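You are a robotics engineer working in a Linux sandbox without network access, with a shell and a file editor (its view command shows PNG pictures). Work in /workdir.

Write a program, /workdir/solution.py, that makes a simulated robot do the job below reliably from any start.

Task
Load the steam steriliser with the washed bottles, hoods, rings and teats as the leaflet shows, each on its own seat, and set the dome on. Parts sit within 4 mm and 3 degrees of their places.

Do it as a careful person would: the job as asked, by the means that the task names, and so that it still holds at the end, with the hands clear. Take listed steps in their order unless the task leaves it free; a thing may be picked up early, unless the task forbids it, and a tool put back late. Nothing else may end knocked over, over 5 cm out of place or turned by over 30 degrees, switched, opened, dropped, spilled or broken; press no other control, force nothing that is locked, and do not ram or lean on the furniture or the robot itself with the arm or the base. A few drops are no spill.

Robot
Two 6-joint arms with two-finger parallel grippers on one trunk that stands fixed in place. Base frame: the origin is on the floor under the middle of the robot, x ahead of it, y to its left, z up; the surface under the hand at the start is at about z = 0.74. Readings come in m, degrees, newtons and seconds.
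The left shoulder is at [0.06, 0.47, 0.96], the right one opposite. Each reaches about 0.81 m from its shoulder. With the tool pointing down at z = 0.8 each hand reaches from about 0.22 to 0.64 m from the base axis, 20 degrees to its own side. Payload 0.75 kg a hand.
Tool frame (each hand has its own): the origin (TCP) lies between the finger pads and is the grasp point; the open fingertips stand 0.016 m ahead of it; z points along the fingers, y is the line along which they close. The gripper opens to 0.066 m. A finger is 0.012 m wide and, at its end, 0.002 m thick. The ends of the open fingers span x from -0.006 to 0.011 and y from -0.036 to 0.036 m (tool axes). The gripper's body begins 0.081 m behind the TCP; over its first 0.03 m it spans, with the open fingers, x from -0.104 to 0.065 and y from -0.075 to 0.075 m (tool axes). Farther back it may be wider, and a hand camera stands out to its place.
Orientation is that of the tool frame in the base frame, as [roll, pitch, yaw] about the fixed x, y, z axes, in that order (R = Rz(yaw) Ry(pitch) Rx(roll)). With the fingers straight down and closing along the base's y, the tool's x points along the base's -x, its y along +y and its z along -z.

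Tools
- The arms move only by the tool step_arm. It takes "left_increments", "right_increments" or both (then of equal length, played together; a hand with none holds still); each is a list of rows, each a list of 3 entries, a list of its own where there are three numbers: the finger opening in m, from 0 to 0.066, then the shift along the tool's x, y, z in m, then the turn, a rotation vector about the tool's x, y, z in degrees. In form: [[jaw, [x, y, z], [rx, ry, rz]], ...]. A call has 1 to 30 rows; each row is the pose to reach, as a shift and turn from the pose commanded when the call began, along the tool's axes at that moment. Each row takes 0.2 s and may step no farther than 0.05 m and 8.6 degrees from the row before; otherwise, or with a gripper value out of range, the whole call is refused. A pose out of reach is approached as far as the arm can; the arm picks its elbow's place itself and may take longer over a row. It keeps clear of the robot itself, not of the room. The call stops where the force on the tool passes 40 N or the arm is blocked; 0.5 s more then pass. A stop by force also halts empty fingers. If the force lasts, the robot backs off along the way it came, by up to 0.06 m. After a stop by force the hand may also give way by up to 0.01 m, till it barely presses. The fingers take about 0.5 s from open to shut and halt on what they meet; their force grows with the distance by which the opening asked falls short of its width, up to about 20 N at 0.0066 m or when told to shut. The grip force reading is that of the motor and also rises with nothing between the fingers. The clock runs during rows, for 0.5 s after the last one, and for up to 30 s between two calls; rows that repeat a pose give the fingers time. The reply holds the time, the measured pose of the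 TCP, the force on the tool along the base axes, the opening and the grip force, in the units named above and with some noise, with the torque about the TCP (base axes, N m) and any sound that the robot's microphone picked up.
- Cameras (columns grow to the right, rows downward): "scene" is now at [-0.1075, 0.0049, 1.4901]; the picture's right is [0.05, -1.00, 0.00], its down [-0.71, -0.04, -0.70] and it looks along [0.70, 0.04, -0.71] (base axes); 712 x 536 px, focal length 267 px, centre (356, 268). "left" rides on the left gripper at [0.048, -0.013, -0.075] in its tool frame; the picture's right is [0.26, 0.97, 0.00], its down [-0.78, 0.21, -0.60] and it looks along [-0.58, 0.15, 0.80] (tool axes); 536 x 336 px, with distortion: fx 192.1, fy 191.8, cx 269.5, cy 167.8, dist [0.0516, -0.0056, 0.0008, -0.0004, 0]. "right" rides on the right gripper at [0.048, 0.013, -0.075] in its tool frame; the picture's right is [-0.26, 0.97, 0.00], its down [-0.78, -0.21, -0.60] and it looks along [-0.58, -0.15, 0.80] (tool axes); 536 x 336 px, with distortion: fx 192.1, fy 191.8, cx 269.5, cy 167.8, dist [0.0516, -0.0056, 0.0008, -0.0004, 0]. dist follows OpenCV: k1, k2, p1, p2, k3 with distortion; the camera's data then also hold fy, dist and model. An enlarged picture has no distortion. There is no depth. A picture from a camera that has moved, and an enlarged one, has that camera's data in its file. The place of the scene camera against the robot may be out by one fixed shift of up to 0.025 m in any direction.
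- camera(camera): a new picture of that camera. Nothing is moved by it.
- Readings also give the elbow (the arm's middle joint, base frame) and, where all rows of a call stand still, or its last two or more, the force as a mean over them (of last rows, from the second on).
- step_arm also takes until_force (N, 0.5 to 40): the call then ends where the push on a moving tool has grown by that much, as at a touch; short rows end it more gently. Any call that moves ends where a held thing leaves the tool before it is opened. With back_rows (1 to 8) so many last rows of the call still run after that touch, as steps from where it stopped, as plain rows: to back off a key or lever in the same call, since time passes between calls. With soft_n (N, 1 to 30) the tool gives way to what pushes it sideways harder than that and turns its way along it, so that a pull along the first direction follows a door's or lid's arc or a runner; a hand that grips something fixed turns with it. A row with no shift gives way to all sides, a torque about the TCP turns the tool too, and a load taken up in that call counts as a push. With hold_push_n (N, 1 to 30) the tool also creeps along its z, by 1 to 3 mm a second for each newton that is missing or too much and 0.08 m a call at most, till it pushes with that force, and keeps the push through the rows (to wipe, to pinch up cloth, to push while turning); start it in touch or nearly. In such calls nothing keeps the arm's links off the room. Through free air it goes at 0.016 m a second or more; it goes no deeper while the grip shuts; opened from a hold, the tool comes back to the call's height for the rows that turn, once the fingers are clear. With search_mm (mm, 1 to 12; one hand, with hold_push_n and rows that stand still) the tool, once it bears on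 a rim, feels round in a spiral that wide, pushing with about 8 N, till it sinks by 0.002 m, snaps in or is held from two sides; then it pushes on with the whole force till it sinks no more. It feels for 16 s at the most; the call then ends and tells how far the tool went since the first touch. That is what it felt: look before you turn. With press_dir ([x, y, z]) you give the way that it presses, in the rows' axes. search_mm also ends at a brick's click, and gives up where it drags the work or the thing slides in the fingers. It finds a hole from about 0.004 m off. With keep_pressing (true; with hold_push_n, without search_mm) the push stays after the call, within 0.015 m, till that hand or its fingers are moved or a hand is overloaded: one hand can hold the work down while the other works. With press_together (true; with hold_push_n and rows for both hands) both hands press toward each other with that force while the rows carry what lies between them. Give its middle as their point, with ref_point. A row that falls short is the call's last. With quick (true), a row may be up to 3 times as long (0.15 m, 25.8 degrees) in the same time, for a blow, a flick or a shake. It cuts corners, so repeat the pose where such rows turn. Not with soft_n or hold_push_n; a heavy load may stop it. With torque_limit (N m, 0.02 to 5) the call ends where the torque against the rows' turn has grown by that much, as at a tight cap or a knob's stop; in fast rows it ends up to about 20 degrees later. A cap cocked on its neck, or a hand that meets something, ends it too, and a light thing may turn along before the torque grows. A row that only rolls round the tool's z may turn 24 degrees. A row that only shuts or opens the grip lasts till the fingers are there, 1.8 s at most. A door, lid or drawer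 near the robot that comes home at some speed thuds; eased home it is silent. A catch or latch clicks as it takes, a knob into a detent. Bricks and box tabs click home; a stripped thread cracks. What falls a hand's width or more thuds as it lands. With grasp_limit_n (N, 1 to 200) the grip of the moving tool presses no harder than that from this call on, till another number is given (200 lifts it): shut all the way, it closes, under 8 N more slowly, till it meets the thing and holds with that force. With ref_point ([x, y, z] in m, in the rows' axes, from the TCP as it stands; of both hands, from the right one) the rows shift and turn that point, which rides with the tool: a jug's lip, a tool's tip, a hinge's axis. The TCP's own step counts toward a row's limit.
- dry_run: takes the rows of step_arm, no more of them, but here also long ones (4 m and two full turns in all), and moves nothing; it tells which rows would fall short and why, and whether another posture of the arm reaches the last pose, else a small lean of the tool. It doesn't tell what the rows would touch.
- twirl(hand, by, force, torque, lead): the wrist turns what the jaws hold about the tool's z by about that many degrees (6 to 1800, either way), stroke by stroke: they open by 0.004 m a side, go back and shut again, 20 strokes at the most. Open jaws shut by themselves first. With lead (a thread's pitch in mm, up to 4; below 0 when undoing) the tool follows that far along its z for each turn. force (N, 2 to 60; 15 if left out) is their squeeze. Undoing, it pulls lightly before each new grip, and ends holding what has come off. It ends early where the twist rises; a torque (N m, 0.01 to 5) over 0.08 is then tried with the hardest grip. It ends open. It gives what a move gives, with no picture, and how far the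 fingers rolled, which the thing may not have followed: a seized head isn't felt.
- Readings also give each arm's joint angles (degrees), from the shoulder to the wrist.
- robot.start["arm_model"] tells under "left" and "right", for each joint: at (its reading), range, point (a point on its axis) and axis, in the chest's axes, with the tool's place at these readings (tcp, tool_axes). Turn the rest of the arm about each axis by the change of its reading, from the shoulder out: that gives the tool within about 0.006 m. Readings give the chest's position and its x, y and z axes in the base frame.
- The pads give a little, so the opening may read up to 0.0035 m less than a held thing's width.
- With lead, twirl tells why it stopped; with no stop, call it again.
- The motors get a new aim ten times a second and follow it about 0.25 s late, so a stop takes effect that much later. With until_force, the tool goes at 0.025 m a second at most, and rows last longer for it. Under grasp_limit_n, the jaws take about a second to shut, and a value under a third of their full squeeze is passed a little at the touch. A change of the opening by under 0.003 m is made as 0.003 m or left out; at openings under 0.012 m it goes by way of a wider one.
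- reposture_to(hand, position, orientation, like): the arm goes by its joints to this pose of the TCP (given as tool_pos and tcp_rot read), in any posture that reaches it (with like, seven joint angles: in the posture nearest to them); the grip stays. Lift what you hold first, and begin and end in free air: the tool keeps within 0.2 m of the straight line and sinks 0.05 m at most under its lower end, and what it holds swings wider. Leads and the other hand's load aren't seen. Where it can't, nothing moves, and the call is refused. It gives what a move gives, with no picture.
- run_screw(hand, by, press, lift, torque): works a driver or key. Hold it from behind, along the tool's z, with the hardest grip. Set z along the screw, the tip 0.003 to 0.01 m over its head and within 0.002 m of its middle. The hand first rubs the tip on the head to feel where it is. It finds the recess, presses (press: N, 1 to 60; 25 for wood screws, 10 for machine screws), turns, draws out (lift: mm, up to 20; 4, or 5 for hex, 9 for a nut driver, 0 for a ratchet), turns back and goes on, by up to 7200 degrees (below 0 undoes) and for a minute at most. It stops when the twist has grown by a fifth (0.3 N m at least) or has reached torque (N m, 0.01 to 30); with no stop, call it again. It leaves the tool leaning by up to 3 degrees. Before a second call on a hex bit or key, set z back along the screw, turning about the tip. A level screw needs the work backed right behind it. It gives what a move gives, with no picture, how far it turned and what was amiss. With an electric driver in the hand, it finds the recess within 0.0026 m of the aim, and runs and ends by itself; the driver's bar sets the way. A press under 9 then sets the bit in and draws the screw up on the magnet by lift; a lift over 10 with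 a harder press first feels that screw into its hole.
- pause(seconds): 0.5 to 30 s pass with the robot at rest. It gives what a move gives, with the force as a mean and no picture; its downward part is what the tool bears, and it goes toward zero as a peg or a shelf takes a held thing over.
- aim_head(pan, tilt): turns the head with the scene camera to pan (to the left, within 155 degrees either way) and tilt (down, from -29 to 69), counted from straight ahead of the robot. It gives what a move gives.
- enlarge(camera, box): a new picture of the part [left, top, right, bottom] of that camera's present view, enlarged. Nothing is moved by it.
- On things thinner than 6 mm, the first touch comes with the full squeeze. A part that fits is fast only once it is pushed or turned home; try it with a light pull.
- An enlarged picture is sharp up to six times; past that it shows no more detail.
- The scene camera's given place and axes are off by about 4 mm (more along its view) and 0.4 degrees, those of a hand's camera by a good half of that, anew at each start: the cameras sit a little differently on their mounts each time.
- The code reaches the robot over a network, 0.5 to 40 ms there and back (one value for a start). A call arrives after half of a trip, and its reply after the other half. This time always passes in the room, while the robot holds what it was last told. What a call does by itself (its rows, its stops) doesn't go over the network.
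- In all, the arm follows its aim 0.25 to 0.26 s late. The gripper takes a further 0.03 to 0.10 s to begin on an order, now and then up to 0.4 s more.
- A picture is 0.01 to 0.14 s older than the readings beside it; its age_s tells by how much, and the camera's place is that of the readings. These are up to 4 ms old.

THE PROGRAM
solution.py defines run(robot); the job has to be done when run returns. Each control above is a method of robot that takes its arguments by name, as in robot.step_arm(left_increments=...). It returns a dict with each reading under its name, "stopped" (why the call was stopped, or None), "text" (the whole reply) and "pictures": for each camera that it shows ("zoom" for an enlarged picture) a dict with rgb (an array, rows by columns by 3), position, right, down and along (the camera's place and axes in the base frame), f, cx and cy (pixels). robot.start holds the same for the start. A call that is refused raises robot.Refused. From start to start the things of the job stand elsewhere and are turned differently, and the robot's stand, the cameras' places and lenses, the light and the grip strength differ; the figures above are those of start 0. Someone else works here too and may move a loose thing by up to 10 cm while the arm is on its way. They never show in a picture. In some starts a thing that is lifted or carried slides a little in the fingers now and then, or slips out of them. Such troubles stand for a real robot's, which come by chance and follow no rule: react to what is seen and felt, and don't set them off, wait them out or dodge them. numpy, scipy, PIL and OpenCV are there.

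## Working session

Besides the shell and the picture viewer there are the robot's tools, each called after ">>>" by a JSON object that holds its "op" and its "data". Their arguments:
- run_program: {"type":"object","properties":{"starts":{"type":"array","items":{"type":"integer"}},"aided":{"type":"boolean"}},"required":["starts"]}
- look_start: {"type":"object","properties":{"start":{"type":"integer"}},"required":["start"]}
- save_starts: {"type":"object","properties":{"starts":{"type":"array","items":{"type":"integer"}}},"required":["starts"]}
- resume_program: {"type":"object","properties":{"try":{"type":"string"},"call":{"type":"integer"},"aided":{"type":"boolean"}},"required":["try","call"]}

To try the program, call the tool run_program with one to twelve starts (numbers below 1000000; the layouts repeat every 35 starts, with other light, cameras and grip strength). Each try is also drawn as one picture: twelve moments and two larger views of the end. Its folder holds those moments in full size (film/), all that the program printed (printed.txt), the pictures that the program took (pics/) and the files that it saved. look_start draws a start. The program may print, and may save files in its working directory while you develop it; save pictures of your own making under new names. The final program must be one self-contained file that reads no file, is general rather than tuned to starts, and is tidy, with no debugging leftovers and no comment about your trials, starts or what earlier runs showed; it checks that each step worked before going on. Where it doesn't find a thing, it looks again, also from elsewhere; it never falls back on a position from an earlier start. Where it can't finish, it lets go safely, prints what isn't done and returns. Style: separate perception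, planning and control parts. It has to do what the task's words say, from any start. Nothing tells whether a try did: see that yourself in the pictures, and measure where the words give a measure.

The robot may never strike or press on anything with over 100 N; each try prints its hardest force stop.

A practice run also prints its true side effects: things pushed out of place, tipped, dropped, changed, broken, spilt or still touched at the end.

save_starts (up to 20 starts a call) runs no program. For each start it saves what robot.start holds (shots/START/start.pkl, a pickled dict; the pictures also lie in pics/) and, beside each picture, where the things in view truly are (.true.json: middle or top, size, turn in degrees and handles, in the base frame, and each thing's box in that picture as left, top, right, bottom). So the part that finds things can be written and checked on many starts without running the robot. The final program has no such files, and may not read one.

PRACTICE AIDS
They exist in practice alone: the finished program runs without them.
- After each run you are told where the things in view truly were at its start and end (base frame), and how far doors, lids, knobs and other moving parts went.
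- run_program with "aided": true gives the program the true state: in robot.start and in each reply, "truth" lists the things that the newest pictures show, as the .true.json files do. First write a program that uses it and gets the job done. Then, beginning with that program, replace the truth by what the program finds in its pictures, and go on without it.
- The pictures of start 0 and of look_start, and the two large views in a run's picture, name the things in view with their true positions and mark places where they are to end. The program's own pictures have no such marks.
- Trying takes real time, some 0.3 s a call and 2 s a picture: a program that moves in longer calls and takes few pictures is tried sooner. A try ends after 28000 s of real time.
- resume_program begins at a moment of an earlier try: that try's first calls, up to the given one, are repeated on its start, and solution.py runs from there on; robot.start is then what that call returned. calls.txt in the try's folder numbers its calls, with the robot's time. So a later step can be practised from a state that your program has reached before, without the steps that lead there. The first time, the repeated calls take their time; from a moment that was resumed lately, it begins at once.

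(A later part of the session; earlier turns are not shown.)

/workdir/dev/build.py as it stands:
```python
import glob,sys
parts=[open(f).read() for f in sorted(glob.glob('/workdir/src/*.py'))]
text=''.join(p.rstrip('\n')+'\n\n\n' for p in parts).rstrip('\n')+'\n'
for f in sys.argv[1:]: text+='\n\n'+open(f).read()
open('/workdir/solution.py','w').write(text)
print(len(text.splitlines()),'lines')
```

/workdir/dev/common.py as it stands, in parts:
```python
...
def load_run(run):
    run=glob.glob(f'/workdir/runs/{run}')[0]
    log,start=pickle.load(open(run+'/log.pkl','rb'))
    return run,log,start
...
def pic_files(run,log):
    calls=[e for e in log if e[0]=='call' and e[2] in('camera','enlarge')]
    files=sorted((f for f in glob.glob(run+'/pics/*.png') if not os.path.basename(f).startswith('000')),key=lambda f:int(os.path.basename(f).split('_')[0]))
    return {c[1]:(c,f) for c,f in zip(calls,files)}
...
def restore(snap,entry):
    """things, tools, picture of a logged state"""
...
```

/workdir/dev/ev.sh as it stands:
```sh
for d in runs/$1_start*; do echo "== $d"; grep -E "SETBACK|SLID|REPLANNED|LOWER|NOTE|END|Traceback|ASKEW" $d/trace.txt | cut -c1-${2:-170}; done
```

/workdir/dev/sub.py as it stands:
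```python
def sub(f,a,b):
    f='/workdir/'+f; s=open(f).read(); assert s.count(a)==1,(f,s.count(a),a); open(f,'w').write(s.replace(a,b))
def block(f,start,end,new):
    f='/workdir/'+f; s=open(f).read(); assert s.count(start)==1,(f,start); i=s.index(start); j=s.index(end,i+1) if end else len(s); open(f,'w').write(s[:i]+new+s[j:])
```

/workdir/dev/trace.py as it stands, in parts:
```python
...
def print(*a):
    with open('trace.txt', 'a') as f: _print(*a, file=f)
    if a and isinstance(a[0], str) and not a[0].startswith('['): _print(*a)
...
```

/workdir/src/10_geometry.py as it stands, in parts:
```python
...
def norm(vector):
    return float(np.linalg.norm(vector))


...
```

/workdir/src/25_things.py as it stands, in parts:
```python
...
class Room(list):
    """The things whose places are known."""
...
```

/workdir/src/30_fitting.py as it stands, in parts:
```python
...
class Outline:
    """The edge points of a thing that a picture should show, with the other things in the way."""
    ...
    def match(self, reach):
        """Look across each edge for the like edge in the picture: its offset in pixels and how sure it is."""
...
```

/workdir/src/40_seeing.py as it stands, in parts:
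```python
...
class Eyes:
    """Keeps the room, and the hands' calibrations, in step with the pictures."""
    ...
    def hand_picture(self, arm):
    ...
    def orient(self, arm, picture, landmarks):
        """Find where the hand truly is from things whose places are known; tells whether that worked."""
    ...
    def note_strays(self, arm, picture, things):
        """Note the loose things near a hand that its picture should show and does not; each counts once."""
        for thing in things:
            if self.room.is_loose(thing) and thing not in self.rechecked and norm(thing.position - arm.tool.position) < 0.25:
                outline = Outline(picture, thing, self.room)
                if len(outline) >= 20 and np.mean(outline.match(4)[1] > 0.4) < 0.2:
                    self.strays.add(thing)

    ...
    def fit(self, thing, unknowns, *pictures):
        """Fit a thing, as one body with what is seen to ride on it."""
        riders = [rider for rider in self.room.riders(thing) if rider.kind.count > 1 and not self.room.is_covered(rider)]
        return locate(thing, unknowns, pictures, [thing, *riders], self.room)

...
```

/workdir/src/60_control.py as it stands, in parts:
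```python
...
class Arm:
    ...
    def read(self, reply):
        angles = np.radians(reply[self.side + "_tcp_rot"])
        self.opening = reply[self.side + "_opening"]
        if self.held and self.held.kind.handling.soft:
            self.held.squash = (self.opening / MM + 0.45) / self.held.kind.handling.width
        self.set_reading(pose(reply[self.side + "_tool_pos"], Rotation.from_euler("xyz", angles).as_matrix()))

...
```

>>> {"op": "run_program", "data": {"starts": [37]}}

```text
start 37: the program ran to its end; ended at 913 s after 696 calls; force stops 0; side effects: none; picture: runs/026_start37/film.png
truly, at the start (base frame, m): steam steriliser middle [0.376, 0.05, 0.832], turned -90.0 degrees; purple washed hood middle [0.411, 0.466, 0.767], turned -90.0 degrees; purple washed ring middle [0.337, 0.466, 0.754], turned -90.0 degrees; purple washed bottle middle [0.493, 0.392, 0.79], turned 90.0 degrees; amber teat middle [0.269, 0.466, 0.765], turned -90.0 degrees; purple washed hood middle [0.411, 0.392, 0.767], turned -90.0 degrees; purple washed ring middle [0.337, 0.392, 0.754], turned -90.0 degrees; amber teat middle [0.269, 0.392, 0.765], turned -90.0 degrees; purple washed bottle middle [0.493, 0.466, 0.79], turned 90.0 degrees; purple washed bottle middle [0.493, 0.318, 0.79], turned 90.0 degrees; purple washed hood middle [0.411, 0.318, 0.767], turned -90.0 degrees; purple washed ring middle [0.337, 0.318, 0.754], turned -90.0 degrees; upper rack middle [0.296, -0.185, 0.762], turned -90.0 degrees; amber teat middle [0.269, 0.318, 0.765], turned -90.0 degrees; purple washed bottle middle [0.493, 0.244, 0.79], turned 90.0 degrees; purple washed hood middle [0.411, 0.244, 0.767], turned -90.0 degrees
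truly, at the end (base frame, m): steam steriliser middle [0.376, 0.05, 0.832], turned -90.0 degrees; purple washed hood middle [0.377, -0.021, 0.823], turned -9.0 degrees; purple washed ring middle [0.376, 0.114, 0.912], turned -100.0 degrees; purple washed bottle middle [0.324, -0.001, 0.846], turned 125.0 degrees; amber teat middle [0.33, 0.097, 0.925], turned -131.0 degrees; purple washed ring middle [0.314, 0.051, 0.912], turned -175.0 degrees; amber teat middle [0.33, 0.005, 0.925], turned -112.0 degrees; purple washed hood middle [0.305, 0.05, 0.823], turned -40.0 degrees; purple washed ring middle [0.375, -0.013, 0.912], turned -172.0 degrees; upper rack middle [0.376, 0.05, 0.921], turned -90.0 degrees; amber teat middle [0.422, 0.005, 0.925], turned -102.0 degrees; purple washed bottle middle [0.326, 0.1, 0.846], turned 91.0 degrees; purple washed hood middle [0.376, 0.121, 0.823], turned -180.0 degrees; steriliser dome middle [0.375, 0.05, 0.893], turned -84.0 degrees; purple washed ring middle [0.438, 0.05, 0.912], turned -101.0 degrees; amber teat middle [0.421, 0.096, 0.925], turned -112.0 degrees
Setback: dropped for practice.
Setback: dropped for practice.
Setback: dropped for practice.
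Setback: dropped for practice.
The steriliser is loaded and its dome is on.
END [696 913s] real 982
```

```bash
cd /workdir; grep -A1 -E "LOCK" runs/026_start37/trace.txt | cut -c1-150; for r in 026_start37 025_start44; do echo $r; grep -E "DROP|SETBACK|PICK|SLID|LOWER" runs/$r/trace.txt | grep -A2 -B1 "DROP" | cut -c1-120; done; grep -B8 "teat is not where" runs/025_start44/trace.txt | cut -c1-150
```

```text
[12 22s] LOCK (0.82 0.82 0.32 0.82 0.82 0.16 0.82 0.82 0.14 0.14 0.82 0.82 0.13)
[12 22s]   orient l True sup 0.82 n 1655 chi 2.5 (2.9 7.0 -1.5 4.0 -2.4 -5.9) sd (0.2 0.1 0.2 0.0 0.1 0.0)
--
[308 418s] LOCK (0.78 0.25 0.28 0.78 0.78 0.78 0.78 0.78 0.78 0.78 0.78 0.78 0.78)
[308 418s]   orient r True sup 0.78 n 635 chi 1.3 (2.8 -1.6 0.6 -2.7 -0.7 2.1) sd (0.4 0.2 0.5 0.1 0.1 0.1)
026_start37
[12 22s] PICK hood left tilt 56 yaws -80 0 (0.407 0.469 0.744) -> (0.373 -0.019 0.800)
[27 47s] DROP hood [0.4064 0.4698 0.7842]
[30 55s] SETBACK dropped for practice
[40 61s] PICK hood left tilt 56 yaws -80 0 (0.407 0.469 0.744) -> (0.373 -0.019 0.800)
--
[160 224s] PICK bottle left tilt 20 yaws -50 -30 (0.490 0.469 0.744) -> (0.423 0.002 0.800)
[173 244s] DROP bottle [0.488  0.4687 0.8045]
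[176 252s] SETBACK dropped for practice
[186 258s] PICK bottle left tilt 20 yaws -40 -30 (0.488 0.469 0.744) -> (0.423 0.002 0.800)
--
[348 467s] PICK ring left tilt 30 yaws -110 20 (0.333 0.320 0.744) -> (0.372 -0.010 0.902)
[362 490s] DROP ring [0.3313 0.3213 0.7829]
[365 499s] SETBACK dropped for practice
[375 506s] PICK ring left tilt 10 yaws 40 -40 (0.332 0.321 0.744) -> (0.372 -0.010 0.902)
--
[488 651s] PICK teat left tilt 20 yaws -110 -120 (0.265 0.246 0.744) -> (0.419 0.007 0.904)
[501 672s] DROP teat [0.2624 0.2447 0.7842]
[504 682s] SETBACK dropped for practice
[514 688s] PICK teat left tilt 20 yaws -110 -120 (0.265 0.320 0.744) -> (0.419 0.007 0.904)
025_start44
[8 9s] PICK hood left tilt 56 yaws -80 -90 (0.517 0.534 0.744) -> (0.552 0.117 0.800)
[20 34s] DROP hood [0.5168 0.5336 0.7844]
[23 43s] SETBACK dropped for practice
[31 49s] PICK hood left tilt 56 yaws -80 -90 (0.516 0.532 0.744) -> (0.552 0.117 0.800)
--
[131 187s] PICK bottle left tilt 30 yaws -40 -30 (0.600 0.539 0.744) -> (0.532 0.067 0.800)
[145 207s] DROP bottle [0.6006 0.5392 0.8053]
[148 215s] SETBACK dropped for practice
[156 223s] PICK bottle left tilt 30 yaws -40 -30 (0.600 0.539 0.744) -> (0.532 0.067 0.800)
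--
[318 423s] PICK ring left tilt 30 yaws -110 -100 (0.452 0.382 0.744) -> (0.543 0.117 0.902)
[330 442s] DROP ring [0.4528 0.3819 0.7836]
[333 450s] SETBACK dropped for practice
[341 457s] PICK ring left tilt 30 yaws -100 -100 (0.453 0.382 0.744) -> (0.543 0.117 0.902)
--
[463 612s] PICK teat left tilt 44 yaws 30 20 (0.379 0.452 0.744) -> (0.527 0.072 0.904)
[475 630s] DROP teat [0.3799 0.4507 0.7836]
[478 639s] SETBACK dropped for practice
[486 644s] PICK teat left tilt 44 yaws 30 20 (0.380 0.451 0.744) -> (0.527 0.072 0.904)
[450 600s]   orient l True sup 0.73 n 190 chi 1.0 (-0.3 0.4 -0.5 -0.1 -0.0 0.2) sd (0.3 0.3 0.3 0.1 0.1 0.1)
[450 600s]   refit teat   True sup 0.91 n 88 chi 1.3 (3.7 -0.8 0.1 0.0 0.0 0.0) sd (0.5 0.3 0.6)
[451 602s]   travel l True sigma 1.6 left (0.6 -1.0 -44.7 -0.4 -0.2 0.1)
[452 602s]   orient l True sup 0.91 n 272 chi 0.9 (0.3 -0.5 0.1 0.1 0.2 -0.2) sd (0.1 0.1 0.1 0.1 0.1 0.1)
[453 603s]   bring 1 calls, z 76.0 left (0.0 -0.1 -0.4 -0.1 0.1 0.2) F [0.3, 0.4, 0.8] jaw 36.1
[455 606s]   bring 2 calls, z 31.2 left (0.4 -0.6 0.6 -0.1 0.0 0.0) F [0.4, -2.1, 0.7] jaw 36.1
[456 606s]   orient l True sup 0.67 n 135 chi 0.3 (0.3 0.0 0.1 -0.0 -0.0 0.0) sd (0.2 0.1 0.1 0.1 0.1 0.1)
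[456 606s]   refit teat   False sup 0.02 n 2 chi 0.1 (0.1 -0.1 0.0 0.0 0.0 0.0) sd (1.4 1.0 0.8)
[456 606s] SETBACK the teat is not where it was
Setback: the teat is not where it was.
```

```bash
cd /workdir && sed -n '/^\[448 /,/^\[470 /p' runs/025_start44/trace.txt | cut -c1-140 | grep -v SURVEY; python3 -c "
import cv2,numpy as np
cv2.imwrite('pics/m1.png',np.hstack([cv2.imread('runs/025_start44/v%03d.jpg'%n) for n in (450,456)]))"
```

```text
[448 593s] PICK teat left tilt 44 yaws 20 20 (0.384 0.378 0.744) -> (0.527 0.072 0.904)
[449 600s]   travel l True sigma 1.4 left (-2.9 1.9 -19.2 -0.1 0.6 -0.2)
[450 600s]   orient l True sup 0.73 n 190 chi 1.0 (-0.3 0.4 -0.5 -0.1 -0.0 0.2) sd (0.3 0.3 0.3 0.1 0.1 0.1)
[450 600s]   refit teat   True sup 0.91 n 88 chi 1.3 (3.7 -0.8 0.1 0.0 0.0 0.0) sd (0.5 0.3 0.6)
[451 602s]   travel l True sigma 1.6 left (0.6 -1.0 -44.7 -0.4 -0.2 0.1)
[452 602s]   orient l True sup 0.91 n 272 chi 0.9 (0.3 -0.5 0.1 0.1 0.2 -0.2) sd (0.1 0.1 0.1 0.1 0.1 0.1)
[453 603s]   bring 1 calls, z 76.0 left (0.0 -0.1 -0.4 -0.1 0.1 0.2) F [0.3, 0.4, 0.8] jaw 36.1
[455 606s]   bring 2 calls, z 31.2 left (0.4 -0.6 0.6 -0.1 0.0 0.0) F [0.4, -2.1, 0.7] jaw 36.1
[456 606s]   orient l True sup 0.67 n 135 chi 0.3 (0.3 0.0 0.1 -0.0 -0.0 0.0) sd (0.2 0.1 0.1 0.1 0.1 0.1)
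[456 606s]   refit teat   False sup 0.02 n 2 chi 0.1 (0.1 -0.1 0.0 0.0 0.0 0.0) sd (1.4 1.0 0.8)
[456 606s] SETBACK the teat is not where it was
Setback: the teat is not where it was.
[457 612s]   travel l True sigma 1.8 left (-0.1 1.6 4.0 0.5 -0.1 -0.1)
[463 612s] PICK teat left tilt 44 yaws 30 20 (0.379 0.452 0.744) -> (0.527 0.072 0.904)
[464 618s]   travel l True sigma 1.2 left (-1.6 1.1 -24.2 -0.1 0.4 -0.0)
[465 618s]   orient l True sup 0.75 n 127 chi 1.5 (-1.3 0.2 0.5 0.2 0.0 0.0) sd (0.5 0.5 0.6 0.1 0.2 0.2)
[465 618s]   refit teat   True sup 0.92 n 92 chi 0.3 (-0.4 0.9 0.0 0.0 0.0 0.0) sd (0.5 0.4 0.6)
[466 621s]   travel l True sigma 1.3 left (-0.7 -1.2 -27.0 -0.3 0.2 -0.4)
[467 621s]   orient l True sup 0.85 n 181 chi 0.7 (0.2 -0.5 -0.1 0.0 -0.1 0.1) sd (0.2 0.3 0.2 0.1 0.1 0.1)
[468 622s]   bring 1 calls, z 58.0 left (-0.7 0.7 0.1 -0.1 0.2 0.1) F [2.9, -2.1, -4.3] jaw 36.1
[469 624s]   bring 1 calls, z 31.1 left (-1.1 0.4 -0.5 -0.2 0.0 0.1) F [-2.5, 1.2, 3.4] jaw 36.1
[470 624s]   orient l True sup 0.91 n 108 chi 0.7 (-0.4 0.1 0.3 -0.1 0.0 -0.0) sd (0.1 0.3 0.1 0.1 0.1 0.1)
```

View /workdir/pics/m1.png

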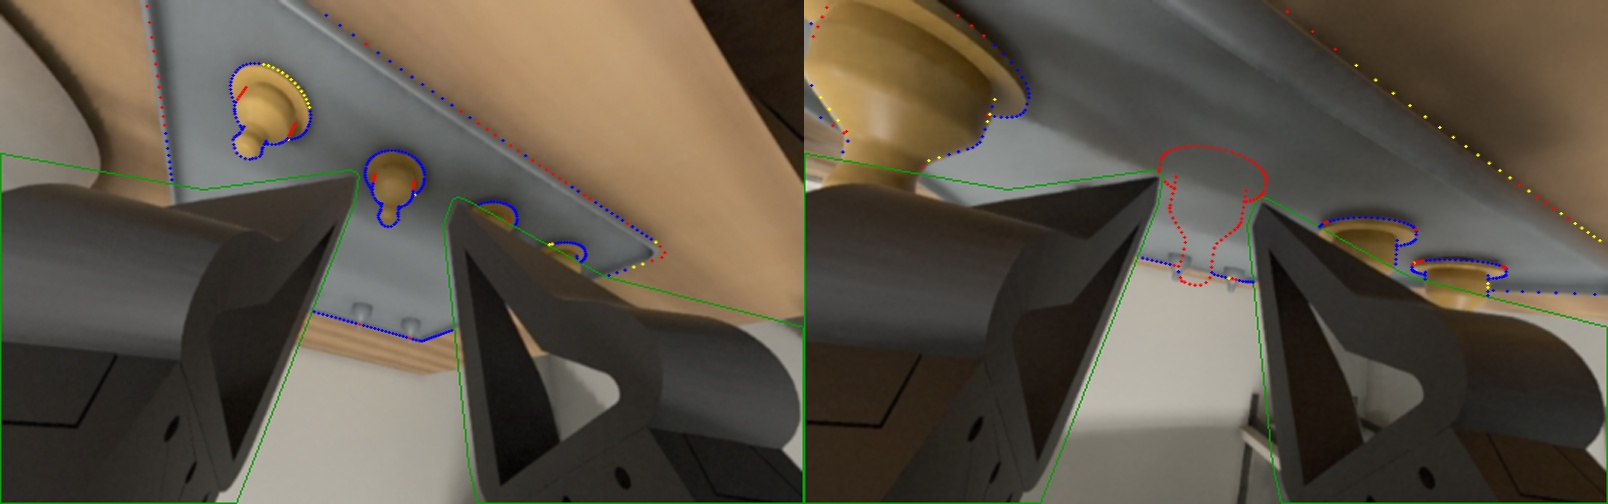

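```bash
cd /workdir && python3 - <<'E'
exec(open('/workdir/dev/sub.py').read())
f='src/40_seeing.py'
block(f,"    def note_strays(","    def fit(self",'''    def note_strays(self, arm, picture):
        """Note the loose things near a hand that its picture should show and does not; each counts once."""
        for thing in filter(self.room.is_loose, set(self.room) - self.rechecked - {arm.held}):
            if norm(thing.position - arm.tool.position) < 0.25:
                outline = Outline(picture, thing, self.room)
                if len(outline) >= 20 and np.mean(outline.match(4)[1] > 0.4) < 0.2:
                    self.strays.add(thing)

    def look(self, arm, unsure=None):
        """Take a hand picture and orient the hand by all that stands still, but for one thing."""
        picture = self.hand_picture(arm)
        if self.orient(arm, picture, [thing for thing in self.room if thing not in (unsure, arm.held)]):
            self.note_strays(arm, picture)
        return picture

''')
E
python3 dev/build.py dev/hooks.py dev/trace.py && cat > dev/t.py <<'E'
exec(open('/workdir/dev/common.py').read())
run,log,start=load_run('025_start44'); P=pic_files(run,log)
for n in (450,452,456):
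    st=[e for e in log if e[0]=='state' and e[1]==n and e[2]=='orient'][0][3]; things,tools,pic=restore(st,P[n])
    eyes=Eyes.__new__(Eyes); eyes.room=Room(things); eyes.strays=set(); eyes.rechecked=set()
    class A: tool=tools['left']; held=None
    eyes.note_strays(A,pic); print(n,[(t.kind.name,t.position) for t in eyes.strays])
E
python3 dev/t.py
```

```text
1823 lines
450 []
452 [('teat', array([0.3875, 0.3768, 0.7441]))]
456 [('teat', array([0.3875, 0.3768, 0.7441]))]
```

>>> {"op": "run_program", "data": {"starts": [38,39,41,42,45,47,49,51]}}

```text
start 38: the program ran to its end; ended at 699 s after 583 calls; force stops 0; side effects: none; picture: runs/027_start38/film.png
truly, at the start (base frame, m): steam steriliser middle [0.376, 0.1, 0.832], turned -90.0 degrees; purple washed hood middle [0.418, 0.511, 0.767], turned -90.0 degrees; purple washed ring middle [0.344, 0.511, 0.754], turned -90.0 degrees; purple washed bottle middle [0.5, 0.437, 0.79], turned 90.0 degrees; amber teat middle [0.276, 0.511, 0.765], turned -90.0 degrees; purple washed hood middle [0.418, 0.437, 0.767], turned -90.0 degrees; purple washed ring middle [0.344, 0.437, 0.754], turned -90.0 degrees; amber teat middle [0.276, 0.437, 0.765], turned -90.0 degrees; purple washed bottle middle [0.5, 0.511, 0.79], turned 90.0 degrees; purple washed bottle middle [0.5, 0.363, 0.79], turned 90.0 degrees; purple washed hood middle [0.418, 0.363, 0.767], turned -90.0 degrees; purple washed ring middle [0.344, 0.363, 0.754], turned -90.0 degrees; upper rack middle [0.286, -0.151, 0.762], turned -89.0 degrees; amber teat middle [0.276, 0.363, 0.765], turned -90.0 degrees; purple washed bottle middle [0.5, 0.289, 0.79], turned 90.0 degrees; purple washed hood middle [0.418,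 0.289, 0.767], turned -90.0 degrees
truly, at the end (base frame, m): steam steriliser middle [0.376, 0.1, 0.832], turned -90.0 degrees; purple washed hood middle [0.376, 0.03, 0.823], turned -11.0 degrees; purple washed ring middle [0.312, 0.101, 0.912], turned -160.0 degrees; purple washed bottle middle [0.325, 0.049, 0.846], turned 129.0 degrees; amber teat middle [0.421, 0.146, 0.925], turned -70.0 degrees; purple washed ring middle [0.375, 0.037, 0.912], turned -80.0 degrees; amber teat middle [0.33, 0.147, 0.925], turned -125.0 degrees; purple washed hood middle [0.305, 0.1, 0.823], turned -40.0 degrees; purple washed ring middle [0.438, 0.1, 0.912], turned -91.0 degrees; upper rack middle [0.375, 0.101, 0.921], turned -90.0 degrees; amber teat middle [0.329, 0.055, 0.925], turned -95.0 degrees; purple washed bottle middle [0.325, 0.15, 0.846], turned 80.0 degrees; purple washed hood middle [0.376, 0.172, 0.823], turned -120.0 degrees; steriliser dome middle [0.375, 0.099, 0.893], turned -78.0 degrees; purple washed ring middle [0.375, 0.163, 0.912], turned -31.0 degrees; amber teat middle [0.421, 0.055, 0.925], turned -111.0 degrees
The steriliser is loaded and its dome is on.
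END [583 698s] real 822

start 39: the program ran to its end; ended at 776 s after 641 calls; force stops 0; side effects: none; picture: runs/027_start39/film.png
truly, at the start (base frame, m): steam steriliser middle [0.476, 0.05, 0.832], turned -90.0 degrees; purple washed hood middle [0.51, 0.466, 0.767], turned -88.0 degrees; purple washed ring middle [0.436, 0.464, 0.754], turned -88.0 degrees; purple washed bottle middle [0.595, 0.395, 0.79], turned 92.0 degrees; amber teat middle [0.369, 0.462, 0.765], turned -88.0 degrees; purple washed hood middle [0.513, 0.392, 0.767], turned -88.0 degrees; purple washed ring middle [0.439, 0.39, 0.754], turned -88.0 degrees; amber teat middle [0.371, 0.388, 0.765], turned -88.0 degrees; purple washed bottle middle [0.592, 0.469, 0.79], turned 92.0 degrees; purple washed bottle middle [0.597, 0.321, 0.79], turned 92.0 degrees; purple washed hood middle [0.515, 0.318, 0.767], turned -88.0 degrees; purple washed ring middle [0.441, 0.316, 0.754], turned -88.0 degrees; upper rack middle [0.396, -0.185, 0.762], turned -90.0 degrees; amber teat middle [0.374, 0.314, 0.765], turned -88.0 degrees; purple washed bottle middle [0.6, 0.247, 0.79], turned 92.0 degrees; purple washed hood middle [0.518, 0.244, 0.767], turned -88.0 degrees
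truly, at the end (base frame, m): steam steriliser middle [0.476, 0.05, 0.832], turned -90.0 degrees; purple washed hood middle [0.477, -0.021, 0.823], turned -9.0 degrees; purple washed ring middle [0.475, 0.113, 0.912], turned -176.0 degrees; purple washed bottle middle [0.425, -0.001, 0.846], turned 122.0 degrees; amber teat middle [0.429, 0.094, 0.925], turned -56.0 degrees; purple washed ring middle [0.414, 0.049, 0.912], turned -96.0 degrees; amber teat middle [0.521, 0.097, 0.925], turned -157.0 degrees; purple washed bottle middle [0.527, -0.001, 0.846], turned 102.0 degrees; purple washed hood middle [0.406, 0.05, 0.823], turned -39.0 degrees; purple washed ring middle [0.539, 0.052, 0.912], turned -67.0 degrees; upper rack middle [0.476, 0.05, 0.921], turned -88.0 degrees; amber teat middle [0.523, 0.006, 0.925], turned 176.0 degrees; purple washed bottle middle [0.426, 0.1, 0.846], turned 82.0 degrees; steriliser dome middle [0.475, 0.05, 0.893], turned -59.0 degrees; purple washed ring middle [0.478, -0.013, 0.912], turned 23.0 degrees; amber teat middle [0.431, 0.004, 0.925], turned -96.0 degrees
The steriliser is loaded and its dome is on.
END [641 776s] real 922

start 41: the program ran to its end; ended at 770 s after 605 calls; force stops 0; side effects: none; picture: runs/027_start41/film.png
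truly, at the start (base frame, m): steam steriliser middle [0.476, 0.1, 0.832], turned -90.0 degrees; purple washed hood middle [0.511, 0.516, 0.767], turned -90.0 degrees; purple washed ring middle [0.437, 0.516, 0.754], turned -90.0 degrees; purple washed bottle middle [0.593, 0.442, 0.79], turned 90.0 degrees; amber teat middle [0.369, 0.516, 0.765], turned -90.0 degrees; purple washed hood middle [0.511, 0.442, 0.767], turned -90.0 degrees; purple washed ring middle [0.437, 0.442, 0.754], turned -90.0 degrees; amber teat middle [0.369, 0.442, 0.765], turned -90.0 degrees; purple washed bottle middle [0.593, 0.516, 0.79], turned 90.0 degrees; purple washed bottle middle [0.593, 0.368, 0.79], turned 90.0 degrees; purple washed hood middle [0.511, 0.368, 0.767], turned -90.0 degrees; purple washed ring middle [0.437, 0.368, 0.754], turned -90.0 degrees; upper rack middle [0.386, -0.123, 0.762], turned -90.0 degrees; amber teat middle [0.369, 0.368, 0.765], turned -90.0 degrees; purple washed bottle middle [0.593, 0.294, 0.79], turned 90.0 degrees; purple washed hood middle [0.511, 0.294, 0.767], turned -90.0 degrees
truly, at the end (base frame, m): steam steriliser middle [0.476, 0.1, 0.832], turned -90.0 degrees; purple washed ring middle [0.412, 0.1, 0.912], turned -169.0 degrees; amber teat middle [0.429, 0.145, 0.925], turned -66.0 degrees; purple washed hood middle [0.476, 0.029, 0.823], turned -50.0 degrees; purple washed ring middle [0.474, 0.164, 0.912], turned -9.0 degrees; amber teat middle [0.52, 0.147, 0.925], turned -89.0 degrees; purple washed bottle middle [0.425, 0.05, 0.846], turned 129.0 degrees; purple washed ring middle [0.476, 0.037, 0.912], turned 30.0 degrees; upper rack middle [0.476, 0.101, 0.921], turned 1.0 degrees; amber teat middle [0.522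, 0.055, 0.925], turned -128.0 degrees; purple washed bottle middle [0.425, 0.151, 0.846], turned 90.0 degrees; purple washed hood middle [0.405, 0.1, 0.823], turned -41.0 degrees; steriliser dome middle [0.477, 0.1, 0.893], turned -85.0 degrees; purple washed ring middle [0.538, 0.1, 0.912], turned -79.0 degrees; amber teat middle [0.43, 0.054, 0.925], turned -110.0 degrees
The steriliser is loaded and its dome is on.
END [605 770s] real 894

start 42: the program ran to its end; ended at 786 s after 651 calls; force stops 0; side effects: none; picture: runs/027_start42/film.png
truly, at the start (base frame, m): steam steriliser middle [0.376, 0.1, 0.832], turned -90.0 degrees; purple washed hood middle [0.411, 0.516, 0.767], turned -90.0 degrees; purple washed ring middle [0.337, 0.516, 0.754], turned -90.0 degrees; purple washed bottle middle [0.493, 0.442, 0.79], turned 90.0 degrees; amber teat middle [0.269, 0.516, 0.765], turned -90.0 degrees; purple washed hood middle [0.411, 0.442, 0.767], turned -90.0 degrees; purple washed ring middle [0.337, 0.442, 0.754], turned -90.0 degrees; amber teat middle [0.269, 0.442, 0.765], turned -90.0 degrees; purple washed bottle middle [0.493, 0.516, 0.79], turned 90.0 degrees; purple washed bottle middle [0.493, 0.368, 0.79], turned 90.0 degrees; purple washed hood middle [0.411, 0.368, 0.767], turned -90.0 degrees; purple washed ring middle [0.337, 0.368, 0.754], turned -90.0 degrees; upper rack middle [0.287, -0.138, 0.762], turned -85.0 degrees; amber teat middle [0.269, 0.368, 0.765], turned -90.0 degrees; purple washed bottle middle [0.493, 0.294, 0.79], turned 90.0 degrees; purple washed hood middle [0.411, 0.294, 0.767], turned -90.0 degrees
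truly, at the end (base frame, m): steam steriliser middle [0.376, 0.1, 0.832], turned -90.0 degrees; purple washed hood middle [0.376, 0.03, 0.823], turned 20.0 degrees; purple washed ring middle [0.313, 0.1, 0.912], turned -161.0 degrees; purple washed bottle middle [0.426, 0.152, 0.846], turned 50.0 degrees; amber teat middle [0.331, 0.146, 0.925], turned -81.0 degrees; purple washed ring middle [0.376, 0.038, 0.912], turned -81.0 degrees; amber teat middle [0.422, 0.054, 0.925], turned -62.0 degrees; purple washed bottle middle [0.324, 0.05, 0.846], turned 130.0 degrees; purple washed bottle middle [0.326, 0.151, 0.846], turned 70.0 degrees; purple washed hood middle [0.306, 0.1, 0.823], turned -117.0 degrees; purple washed ring middle [0.438, 0.099, 0.912], turned -89.0 degrees; upper rack middle [0.376, 0.101, 0.921], turned -90.0 degrees; amber teat middle [0.329, 0.055, 0.925], turned -100.0 degrees; steriliser dome middle [0.375, 0.101, 0.893], turned -55.0 degrees; purple washed ring middle [0.376, 0.163, 0.912], turned -81.0 degrees; amber teat middle [0.421, 0.146, 0.925], turned -113.0 degrees
Setback: a loose thing is not seen where it was, and may be in the way.
The steriliser is loaded and its dome is on.
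END [651 786s] real 1012

start 45: the program ran to its end; ended at 784 s after 646 calls; force stops 0; side effects: none; picture: runs/027_start45/film.png
truly, at the start (base frame, m): steam steriliser middle [0.376, 0.05, 0.832], turned -90.0 degrees; purple washed hood middle [0.405, 0.481, 0.767], turned 161.0 degrees; purple washed ring middle [0.337, 0.466, 0.754], turned -90.0 degrees; purple washed bottle middle [0.493, 0.392, 0.79], turned 90.0 degrees; amber teat middle [0.269, 0.466, 0.765], turned -90.0 degrees; purple washed hood middle [0.411, 0.392, 0.767], turned -90.0 degrees; purple washed ring middle [0.337, 0.392, 0.754], turned -90.0 degrees; amber teat middle [0.269, 0.392, 0.765], turned -90.0 degrees; purple washed bottle middle [0.493, 0.466, 0.79], turned 90.0 degrees; purple washed bottle middle [0.493, 0.318, 0.79], turned 90.0 degrees; purple washed hood middle [0.411, 0.318, 0.767], turned -90.0 degrees; purple washed ring middle [0.337, 0.318, 0.754], turned -90.0 degrees; upper rack middle [0.296, -0.185, 0.762], turned -90.0 degrees; amber teat middle [0.269, 0.318, 0.765], turned -90.0 degrees; purple washed bottle middle [0.493, 0.244, 0.79], turned 90.0 degrees; purple washed hood middle [0.411, 0.244, 0.767], turned -90.0 degrees
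truly, at the end (base frame, m): steam steriliser middle [0.376, 0.05, 0.832], turned -90.0 degrees; purple washed hood middle [0.377, -0.021, 0.823], turned -108.0 degrees; purple washed ring middle [0.312, 0.05, 0.912], turned -158.0 degrees; purple washed bottle middle [0.326, -0.001, 0.846], turned 130.0 degrees; amber teat middle [0.33, 0.097, 0.925], turned 180.0 degrees; purple washed ring middle [0.376, -0.012, 0.912], turned -171.0 degrees; amber teat middle [0.329, 0.004, 0.925], turned -114.0 degrees; purple washed hood middle [0.305, 0.051, 0.823], turned -40.0 degrees; purple washed ring middle [0.438, 0.051, 0.912], turned -90.0 degrees; upper rack middle [0.376, 0.05, 0.921], turned -90.0 degrees; amber teat middle [0.422, 0.005, 0.925], turned -101.0 degrees; purple washed bottle middle [0.326, 0.101, 0.846], turned 91.0 degrees; purple washed hood middle [0.376, 0.12, 0.823], turned -121.0 degrees; steriliser dome middle [0.375, 0.051, 0.893], turned -76.0 degrees; purple washed ring middle [0.377, 0.114, 0.912], turned -81.0 degrees; amber teat middle [0.421, 0.096, 0.925], turned -111.0 degrees
Setback: a loose thing is not seen where it was, and may be in the way.
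The steriliser is loaded and its dome is on.
END [646 784s] real 918

start 47: the program ran to its end; ended at 716 s after 552 calls; force stops 0; side effects: none; picture: runs/027_start47/film.png
truly, at the start (base frame, m): steam steriliser middle [0.376, 0.05, 0.832], turned -90.0 degrees; purple washed hood middle [0.419, 0.462, 0.767], turned -89.0 degrees; purple washed ring middle [0.345, 0.461, 0.754], turned -89.0 degrees; purple washed bottle middle [0.502, 0.388, 0.79], turned 91.0 degrees; amber teat middle [0.277, 0.46, 0.765], turned -89.0 degrees; purple washed hood middle [0.42, 0.388, 0.767], turned -89.0 degrees; purple washed ring middle [0.346, 0.387, 0.754], turned -89.0 degrees; amber teat middle [0.278, 0.386, 0.765], turned -89.0 degrees; purple washed bottle middle [0.501, 0.462, 0.79], turned 91.0 degrees; purple washed bottle middle [0.503, 0.314, 0.79], turned 91.0 degrees; purple washed hood middle [0.421, 0.314, 0.767], turned -89.0 degrees; purple washed ring middle [0.347, 0.313, 0.754], turned -89.0 degrees; upper rack middle [0.296, -0.185, 0.762], turned -90.0 degrees; amber teat middle [0.279, 0.312, 0.765], turned -89.0 degrees; purple washed bottle middle [0.504, 0.24, 0.79], turned 91.0 degrees; purple washed hood middle [0.422, 0.24, 0.767], turned -89.0 degrees
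truly, at the end (base frame, m): steam steriliser middle [0.376, 0.05, 0.832], turned -90.0 degrees; purple washed hood middle [0.377, -0.021, 0.823], turned -10.0 degrees; purple washed ring middle [0.313, 0.051, 0.912], turned -170.0 degrees; purple washed bottle middle [0.324, -0.001, 0.846], turned 130.0 degrees; amber teat middle [0.331, 0.097, 0.925], turned 160.0 degrees; purple washed ring middle [0.375, -0.014, 0.912], turned -170.0 degrees; amber teat middle [0.421, 0.095, 0.925], turned -120.0 degrees; purple washed hood middle [0.304, 0.049, 0.823], turned -30.0 degrees; purple washed ring middle [0.439, 0.05, 0.912], turned -90.0 degrees; upper rack middle [0.376, 0.05, 0.921], turned -91.0 degrees; amber teat middle [0.33, 0.005, 0.925], turned -94.0 degrees; purple washed bottle middle [0.324, 0.101, 0.846], turned 91.0 degrees; purple washed hood middle [0.376, 0.122, 0.823], turned -120.0 degrees; steriliser dome middle [0.377, 0.05, 0.893], turned -77.0 degrees; purple washed ring middle [0.377, 0.113, 0.912], turned -29.0 degrees; amber teat middle [0.421, 0.003, 0.925], turned -107.0 degrees
The steriliser is loaded and its dome is on.
END [552 716s] real 823

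start 49: the program ran to its end; ended at 830 s after 670 calls; force stops 0; side effects: none; picture: runs/027_start49/film.png
truly, at the start (base frame, m): steam steriliser middle [0.476, 0.1, 0.832], turned -90.0 degrees; purple washed hood middle [0.511, 0.516, 0.767], turned -90.0 degrees; purple washed ring middle [0.437, 0.516, 0.754], turned -90.0 degrees; purple washed bottle middle [0.593, 0.442, 0.79], turned 90.0 degrees; amber teat middle [0.369, 0.516, 0.765], turned -90.0 degrees; purple washed hood middle [0.511, 0.442, 0.767], turned -90.0 degrees; purple washed ring middle [0.437, 0.442, 0.754], turned -90.0 degrees; amber teat middle [0.369, 0.442, 0.765], turned -90.0 degrees; purple washed bottle middle [0.593, 0.516, 0.79], turned 90.0 degrees; purple washed bottle middle [0.593, 0.368, 0.79], turned 90.0 degrees; purple washed hood middle [0.511, 0.368, 0.767], turned -90.0 degrees; purple washed ring middle [0.437, 0.368, 0.754], turned -90.0 degrees; upper rack middle [0.393, -0.124, 0.762], turned -89.0 degrees; amber teat middle [0.369, 0.368, 0.765], turned -90.0 degrees; purple washed bottle middle [0.593, 0.294, 0.79], turned 90.0 degrees; purple washed hood middle [0.511, 0.294, 0.767], turned -90.0 degrees
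truly, at the end (base frame, m): steam steriliser middle [0.476, 0.1, 0.832], turned -90.0 degrees; purple washed ring middle [0.413, 0.1, 0.912], turned -161.0 degrees; amber teat middle [0.43, 0.147, 0.925], turned -81.0 degrees; purple washed hood middle [0.477, 0.028, 0.823], turned -50.0 degrees; purple washed ring middle [0.477, 0.162, 0.912], turned -91.0 degrees; amber teat middle [0.522, 0.145, 0.925], turned -91.0 degrees; purple washed bottle middle [0.425, 0.05, 0.846], turned 120.0 degrees; purple washed ring middle [0.475, 0.037, 0.912], turned 28.0 degrees; upper rack middle [0.476, 0.1, 0.921], turned -91.0 degrees; amber teat middle [0.521, 0.053, 0.925], turned -90.0 degrees; purple washed bottle middle [0.424, 0.151, 0.846], turned 90.0 degrees; purple washed hood middle [0.404, 0.099, 0.823], turned -40.0 degrees; steriliser dome middle [0.476, 0.1, 0.893], turned -92.0 degrees; purple washed ring middle [0.539, 0.098, 0.912], turned -80.0 degrees; amber teat middle [0.429, 0.055, 0.925], turned -101.0 degrees
Setback: the dome is not seen to sit where it was put.
The steriliser is loaded and its dome is on.
END [670 829s] real 948

start 51: the program ran to its end; ended at 782 s after 613 calls; force stops 0; side effects: none; picture: runs/027_start51/film.png
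truly, at the start (base frame, m): steam steriliser middle [0.426, 0.05, 0.832], turned -90.0 degrees; purple washed hood middle [0.461, 0.466, 0.767], turned -90.0 degrees; purple washed ring middle [0.393, 0.488, 0.754], turned 8.0 degrees; purple washed bottle middle [0.543, 0.392, 0.79], turned 90.0 degrees; amber teat middle [0.319, 0.466, 0.765], turned -90.0 degrees; purple washed hood middle [0.461, 0.392, 0.767], turned -90.0 degrees; purple washed ring middle [0.387, 0.392, 0.754], turned -90.0 degrees; amber teat middle [0.319, 0.392, 0.765], turned -90.0 degrees; purple washed bottle middle [0.543, 0.466, 0.79], turned 90.0 degrees; purple washed bottle middle [0.543, 0.318, 0.79], turned 90.0 degrees; purple washed hood middle [0.461, 0.318, 0.767], turned -90.0 degrees; purple washed ring middle [0.387, 0.318, 0.754], turned -90.0 degrees; upper rack middle [0.342, -0.196, 0.762], turned -88.0 degrees; amber teat middle [0.319, 0.318, 0.765], turned -90.0 degrees; purple washed bottle middle [0.543, 0.244, 0.79], turned 90.0 degrees; purple washed hood middle [0.461, 0.244, 0.767], turned -90.0 degrees
truly, at the end (base frame, m): steam steriliser middle [0.426, 0.05, 0.832], turned -90.0 degrees; purple washed hood middle [0.426, -0.021, 0.823], turned -40.0 degrees; purple washed ring middle [0.426, 0.114, 0.912], turned -122.0 degrees; purple washed bottle middle [0.377, -0.001, 0.846], turned 121.0 degrees; amber teat middle [0.379, 0.096, 0.925], turned 160.0 degrees; purple washed ring middle [0.362, 0.051, 0.912], turned 160.0 degrees; amber teat middle [0.472, 0.096, 0.925], turned 180.0 degrees; purple washed bottle middle [0.475, -0.001, 0.846], turned 100.0 degrees; purple washed hood middle [0.354, 0.051, 0.823], turned -30.0 degrees; purple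 washed ring middle [0.488, 0.05, 0.912], turned -81.0 degrees; upper rack middle [0.426, 0.05, 0.921], turned -90.0 degrees; amber teat middle [0.472, 0.005, 0.925], turned 160.0 degrees; purple washed bottle middle [0.375, 0.102, 0.846], turned 91.0 degrees; purple washed hood middle [0.425, 0.12, 0.823], turned -119.0 degrees; steriliser dome middle [0.425, 0.051, 0.893], turned -80.0 degrees; purple washed ring middle [0.426, -0.012, 0.912], turned 30.0 degrees
The steriliser is loaded and its dome is on.
END [613 782s] real 910
```

```bash
cd /workdir; cp -r src old/src_ctx7a; bash dev/ev.sh 027 130; grep -B14 "dome is not seen to sit" runs/027_start49/trace.txt | head -16 | cut -c1-170; tail -4 runs/027_start49/trace.txt | cut -c1-200;  grep -c GONE runs/027_start4[25]/trace.txt
```

```text
== runs/027_start38
[254 327s]   inhand rack True SLID sup 0.44 chi 3.0 (1.3 -0.5 1.0 0.8 0.0 -1.6) sup 0.70 chi 0.7 (2.8 0.2 3.4 -0.1 0.1 -0.1) n 349
END [583 698s] real 822
== runs/027_start39
END [641 776s] real 922
== runs/027_start41
[261 344s]   inhand rack True SLID sup 0.27 chi 1.3 (0.2 0.6 0.2 -1.1 0.0 0.7) sup 0.76 chi 1.2 (3.8 0.1 6.0 0.3 -0.1 0.1) n 318 s
[264 350s] PUT rack REPLANNED grip error (4.5 0.2 5.8 0.2 0.1 0.2)
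END [605 770s] real 894
== runs/027_start42
[69 107s] SETBACK a loose thing is not seen where it was, and may be in the way
[100 143s]   inhand hood True SLID sup 0.45 chi 0.9 (-0.6 0.0 -0.2 0.0 0.0 -0.0) sup 0.83 chi 0.7 (0.7 -0.2 -1.3 0.6 6.1 -0.4) n 4
END [651 786s] real 1012
== runs/027_start45
[26 51s]   inhand hood True SLID sup 0.70 chi 0.4 (0.1 0.1 -0.2 -0.1 0.1 0.2) sup 0.86 chi 0.3 (0.4 -0.1 -1.5 0.0 0.7 -0.0) n 44 s
[381 493s] SETBACK a loose thing is not seen where it was, and may be in the way
END [646 784s] real 918
== runs/027_start47
[48 87s]   inhand hood True SLID sup 0.47 chi 0.7 (0.4 0.1 0.3 0.0 0.4 0.0) sup 0.72 chi 0.6 (0.8 0.1 -0.5 0.5 4.7 -0.0) n 32 sq 1
[77 124s]   inhand hood True SLID sup 0.71 chi 1.2 (0.3 0.2 -0.6 0.1 1.1 -0.0) sup 0.88 chi 0.5 (1.3 0.1 -0.0 0.3 4.0 -0.1) n 42 s
[99 150s]   inhand hood True SLID sup 0.60 chi 1.0 (-0.2 -0.1 -0.1 0.1 0.8 -0.1) sup 0.79 chi 0.5 (-0.3 -0.1 0.6 0.9 1.0 -0.8) n 4
END [552 716s] real 823
== runs/027_start49
[44 67s]   inhand hood True SLID sup 0.45 chi 1.3 (-0.7 -0.2 -0.3 0.1 0.4 -0.1) sup 0.93 chi 1.1 (2.5 -0.8 -1.7 0.3 7.9 -0.1) n 31
[180 239s] LOWER FAILED
[601 762s] SETBACK the dome is not seen to sit where it was put
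END [670 829s] real 948
== runs/027_start51
[62 101s]   inhand hood True SLID sup 0.67 chi 1.1 (-0.0 0.5 -0.4 0.2 0.6 -0.2) sup 0.82 chi 0.5 (1.3 -0.5 -1.6 0.4 3.9 -0.5) n 36
END [613 782s] real 910
[591 754s]   refit dome held scene True sup 0.94 n 206 chi 0.9 (-0.4 0.7 -0.1 0.2 0.1 -0.4) sd (0.2 0.2 0.3 2.7 0.3 3.1)
[591 754s]   inhand dome True  sup 0.92 chi 0.4 (-0.3 -0.8 0.0 0.2 -0.1 -0.1) sup 0.92 chi 0.2 (-0.3 -0.8 0.0 0.1 -0.1 -0.1) n 134 sq 1.000
[592 756s]   bring 1 calls, z 12.0 left (0.1 -0.4 -0.5 0.0 0.0 -0.1) F [0.1, 0.5, 0.4] jaw 31.1
[593 756s]   orient r True sup 0.76 n 288 chi 1.5 (-0.1 0.2 -0.4 0.0 -0.1 -0.2) sd (0.5 0.4 0.6 0.1 0.1 0.1)
[594 756s]   refit dome held scene True sup 0.91 n 193 chi 0.2 (-0.8 -0.2 0.0 -0.1 0.3 -0.0) sd (0.2 0.2 0.3 2.8 0.3 3.1)
[594 756s]   inhand dome True  sup 0.94 chi 0.4 (-0.1 -0.8 -0.1 0.1 -0.0 -0.1) sup 0.94 chi 0.2 (-0.1 -0.8 -0.1 0.1 -0.0 -0.1) n 135 sq 1.000
[595 758s]   bring 1 calls, z 2.0 left (0.9 -0.7 0.1 -0.1 -0.1 -0.0) F [0.0, 0.3, 1.8] jaw 31.1
[596 758s]   orient r True sup 0.76 n 266 chi 0.7 (-0.2 0.2 -0.1 -0.0 -0.0 0.0) sd (0.4 0.3 0.5 0.1 0.1 0.1)
[597 758s]   refit dome held scene True sup 0.90 n 188 chi 0.3 (-0.8 -0.6 0.0 -0.2 0.3 0.1) sd (0.2 0.2 0.3 2.8 0.3 3.1)
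[597 758s]   inhand dome True  sup 0.94 chi 0.3 (-0.7 -0.4 0.5 0.1 -0.3 -0.1) sup 0.94 chi 0.1 (-0.7 -0.4 0.5 0.1 -0.3 -0.1) n 135 sq 1.000
[598 760s]   jaw 0.044 {} -> 0.0442 0.0
[599 760s]   orient r True sup 0.71 n 307 chi 0.8 (-0.1 0.1 0.2 -0.0 -0.0 -0.0) sd (0.4 0.3 0.5 0.1 0.1 0.1)
[600 760s] REST dome  level 0.89 askew 0.89 n 369 (3.7 0.2 0.2 0.0) askew (3.8 0.2 0.2 0.0) sd 0.1
[601 762s]   travel r True sigma 0.6 left (-1.2 -0.6 -35.5 -0.6 0.6 0.1)
[601 762s] SETBACK the dome is not seen to sit where it was put
Setback: the dome is not seen to sit where it was put.
[662 829s]   travel l True sigma 1.6 left (-0.7 1.8 3.9 1.8 -0.1 0.6)
[670 829s] SURVEY 20 ste 0.62/0.64 0.2|tra 0.78/0.78 0.1|dom* 0.72/0.63 0.1
The steriliser is loaded and its dome is on.
END [670 829s] real 948
runs/027_start42/trace.txt:1
runs/027_start45/trace.txt:1
```

```bash
cd /workdir && ls && wc -l src/*.py && ls runs | tail -20
```

```text
dev
old
pics
runs
shots
solution.py
src
start0
   18 src/00_head.py
  119 src/10_geometry.py
  158 src/20_outline.py
  198 src/25_things.py
  201 src/27_robot.py
  224 src/30_fitting.py
  204 src/40_seeing.py
  179 src/50_planning.py
  136 src/60_control.py
  215 src/70_job.py
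 1652 total
021_start12
022_start18
023_start19
023_start35
023_start40
023_start43
023_start46
023_start48
024_start36
025_start37
025_start44
026_start37
027_start38
027_start39
027_start41
027_start42
027_start45
027_start47
027_start49
027_start51
```

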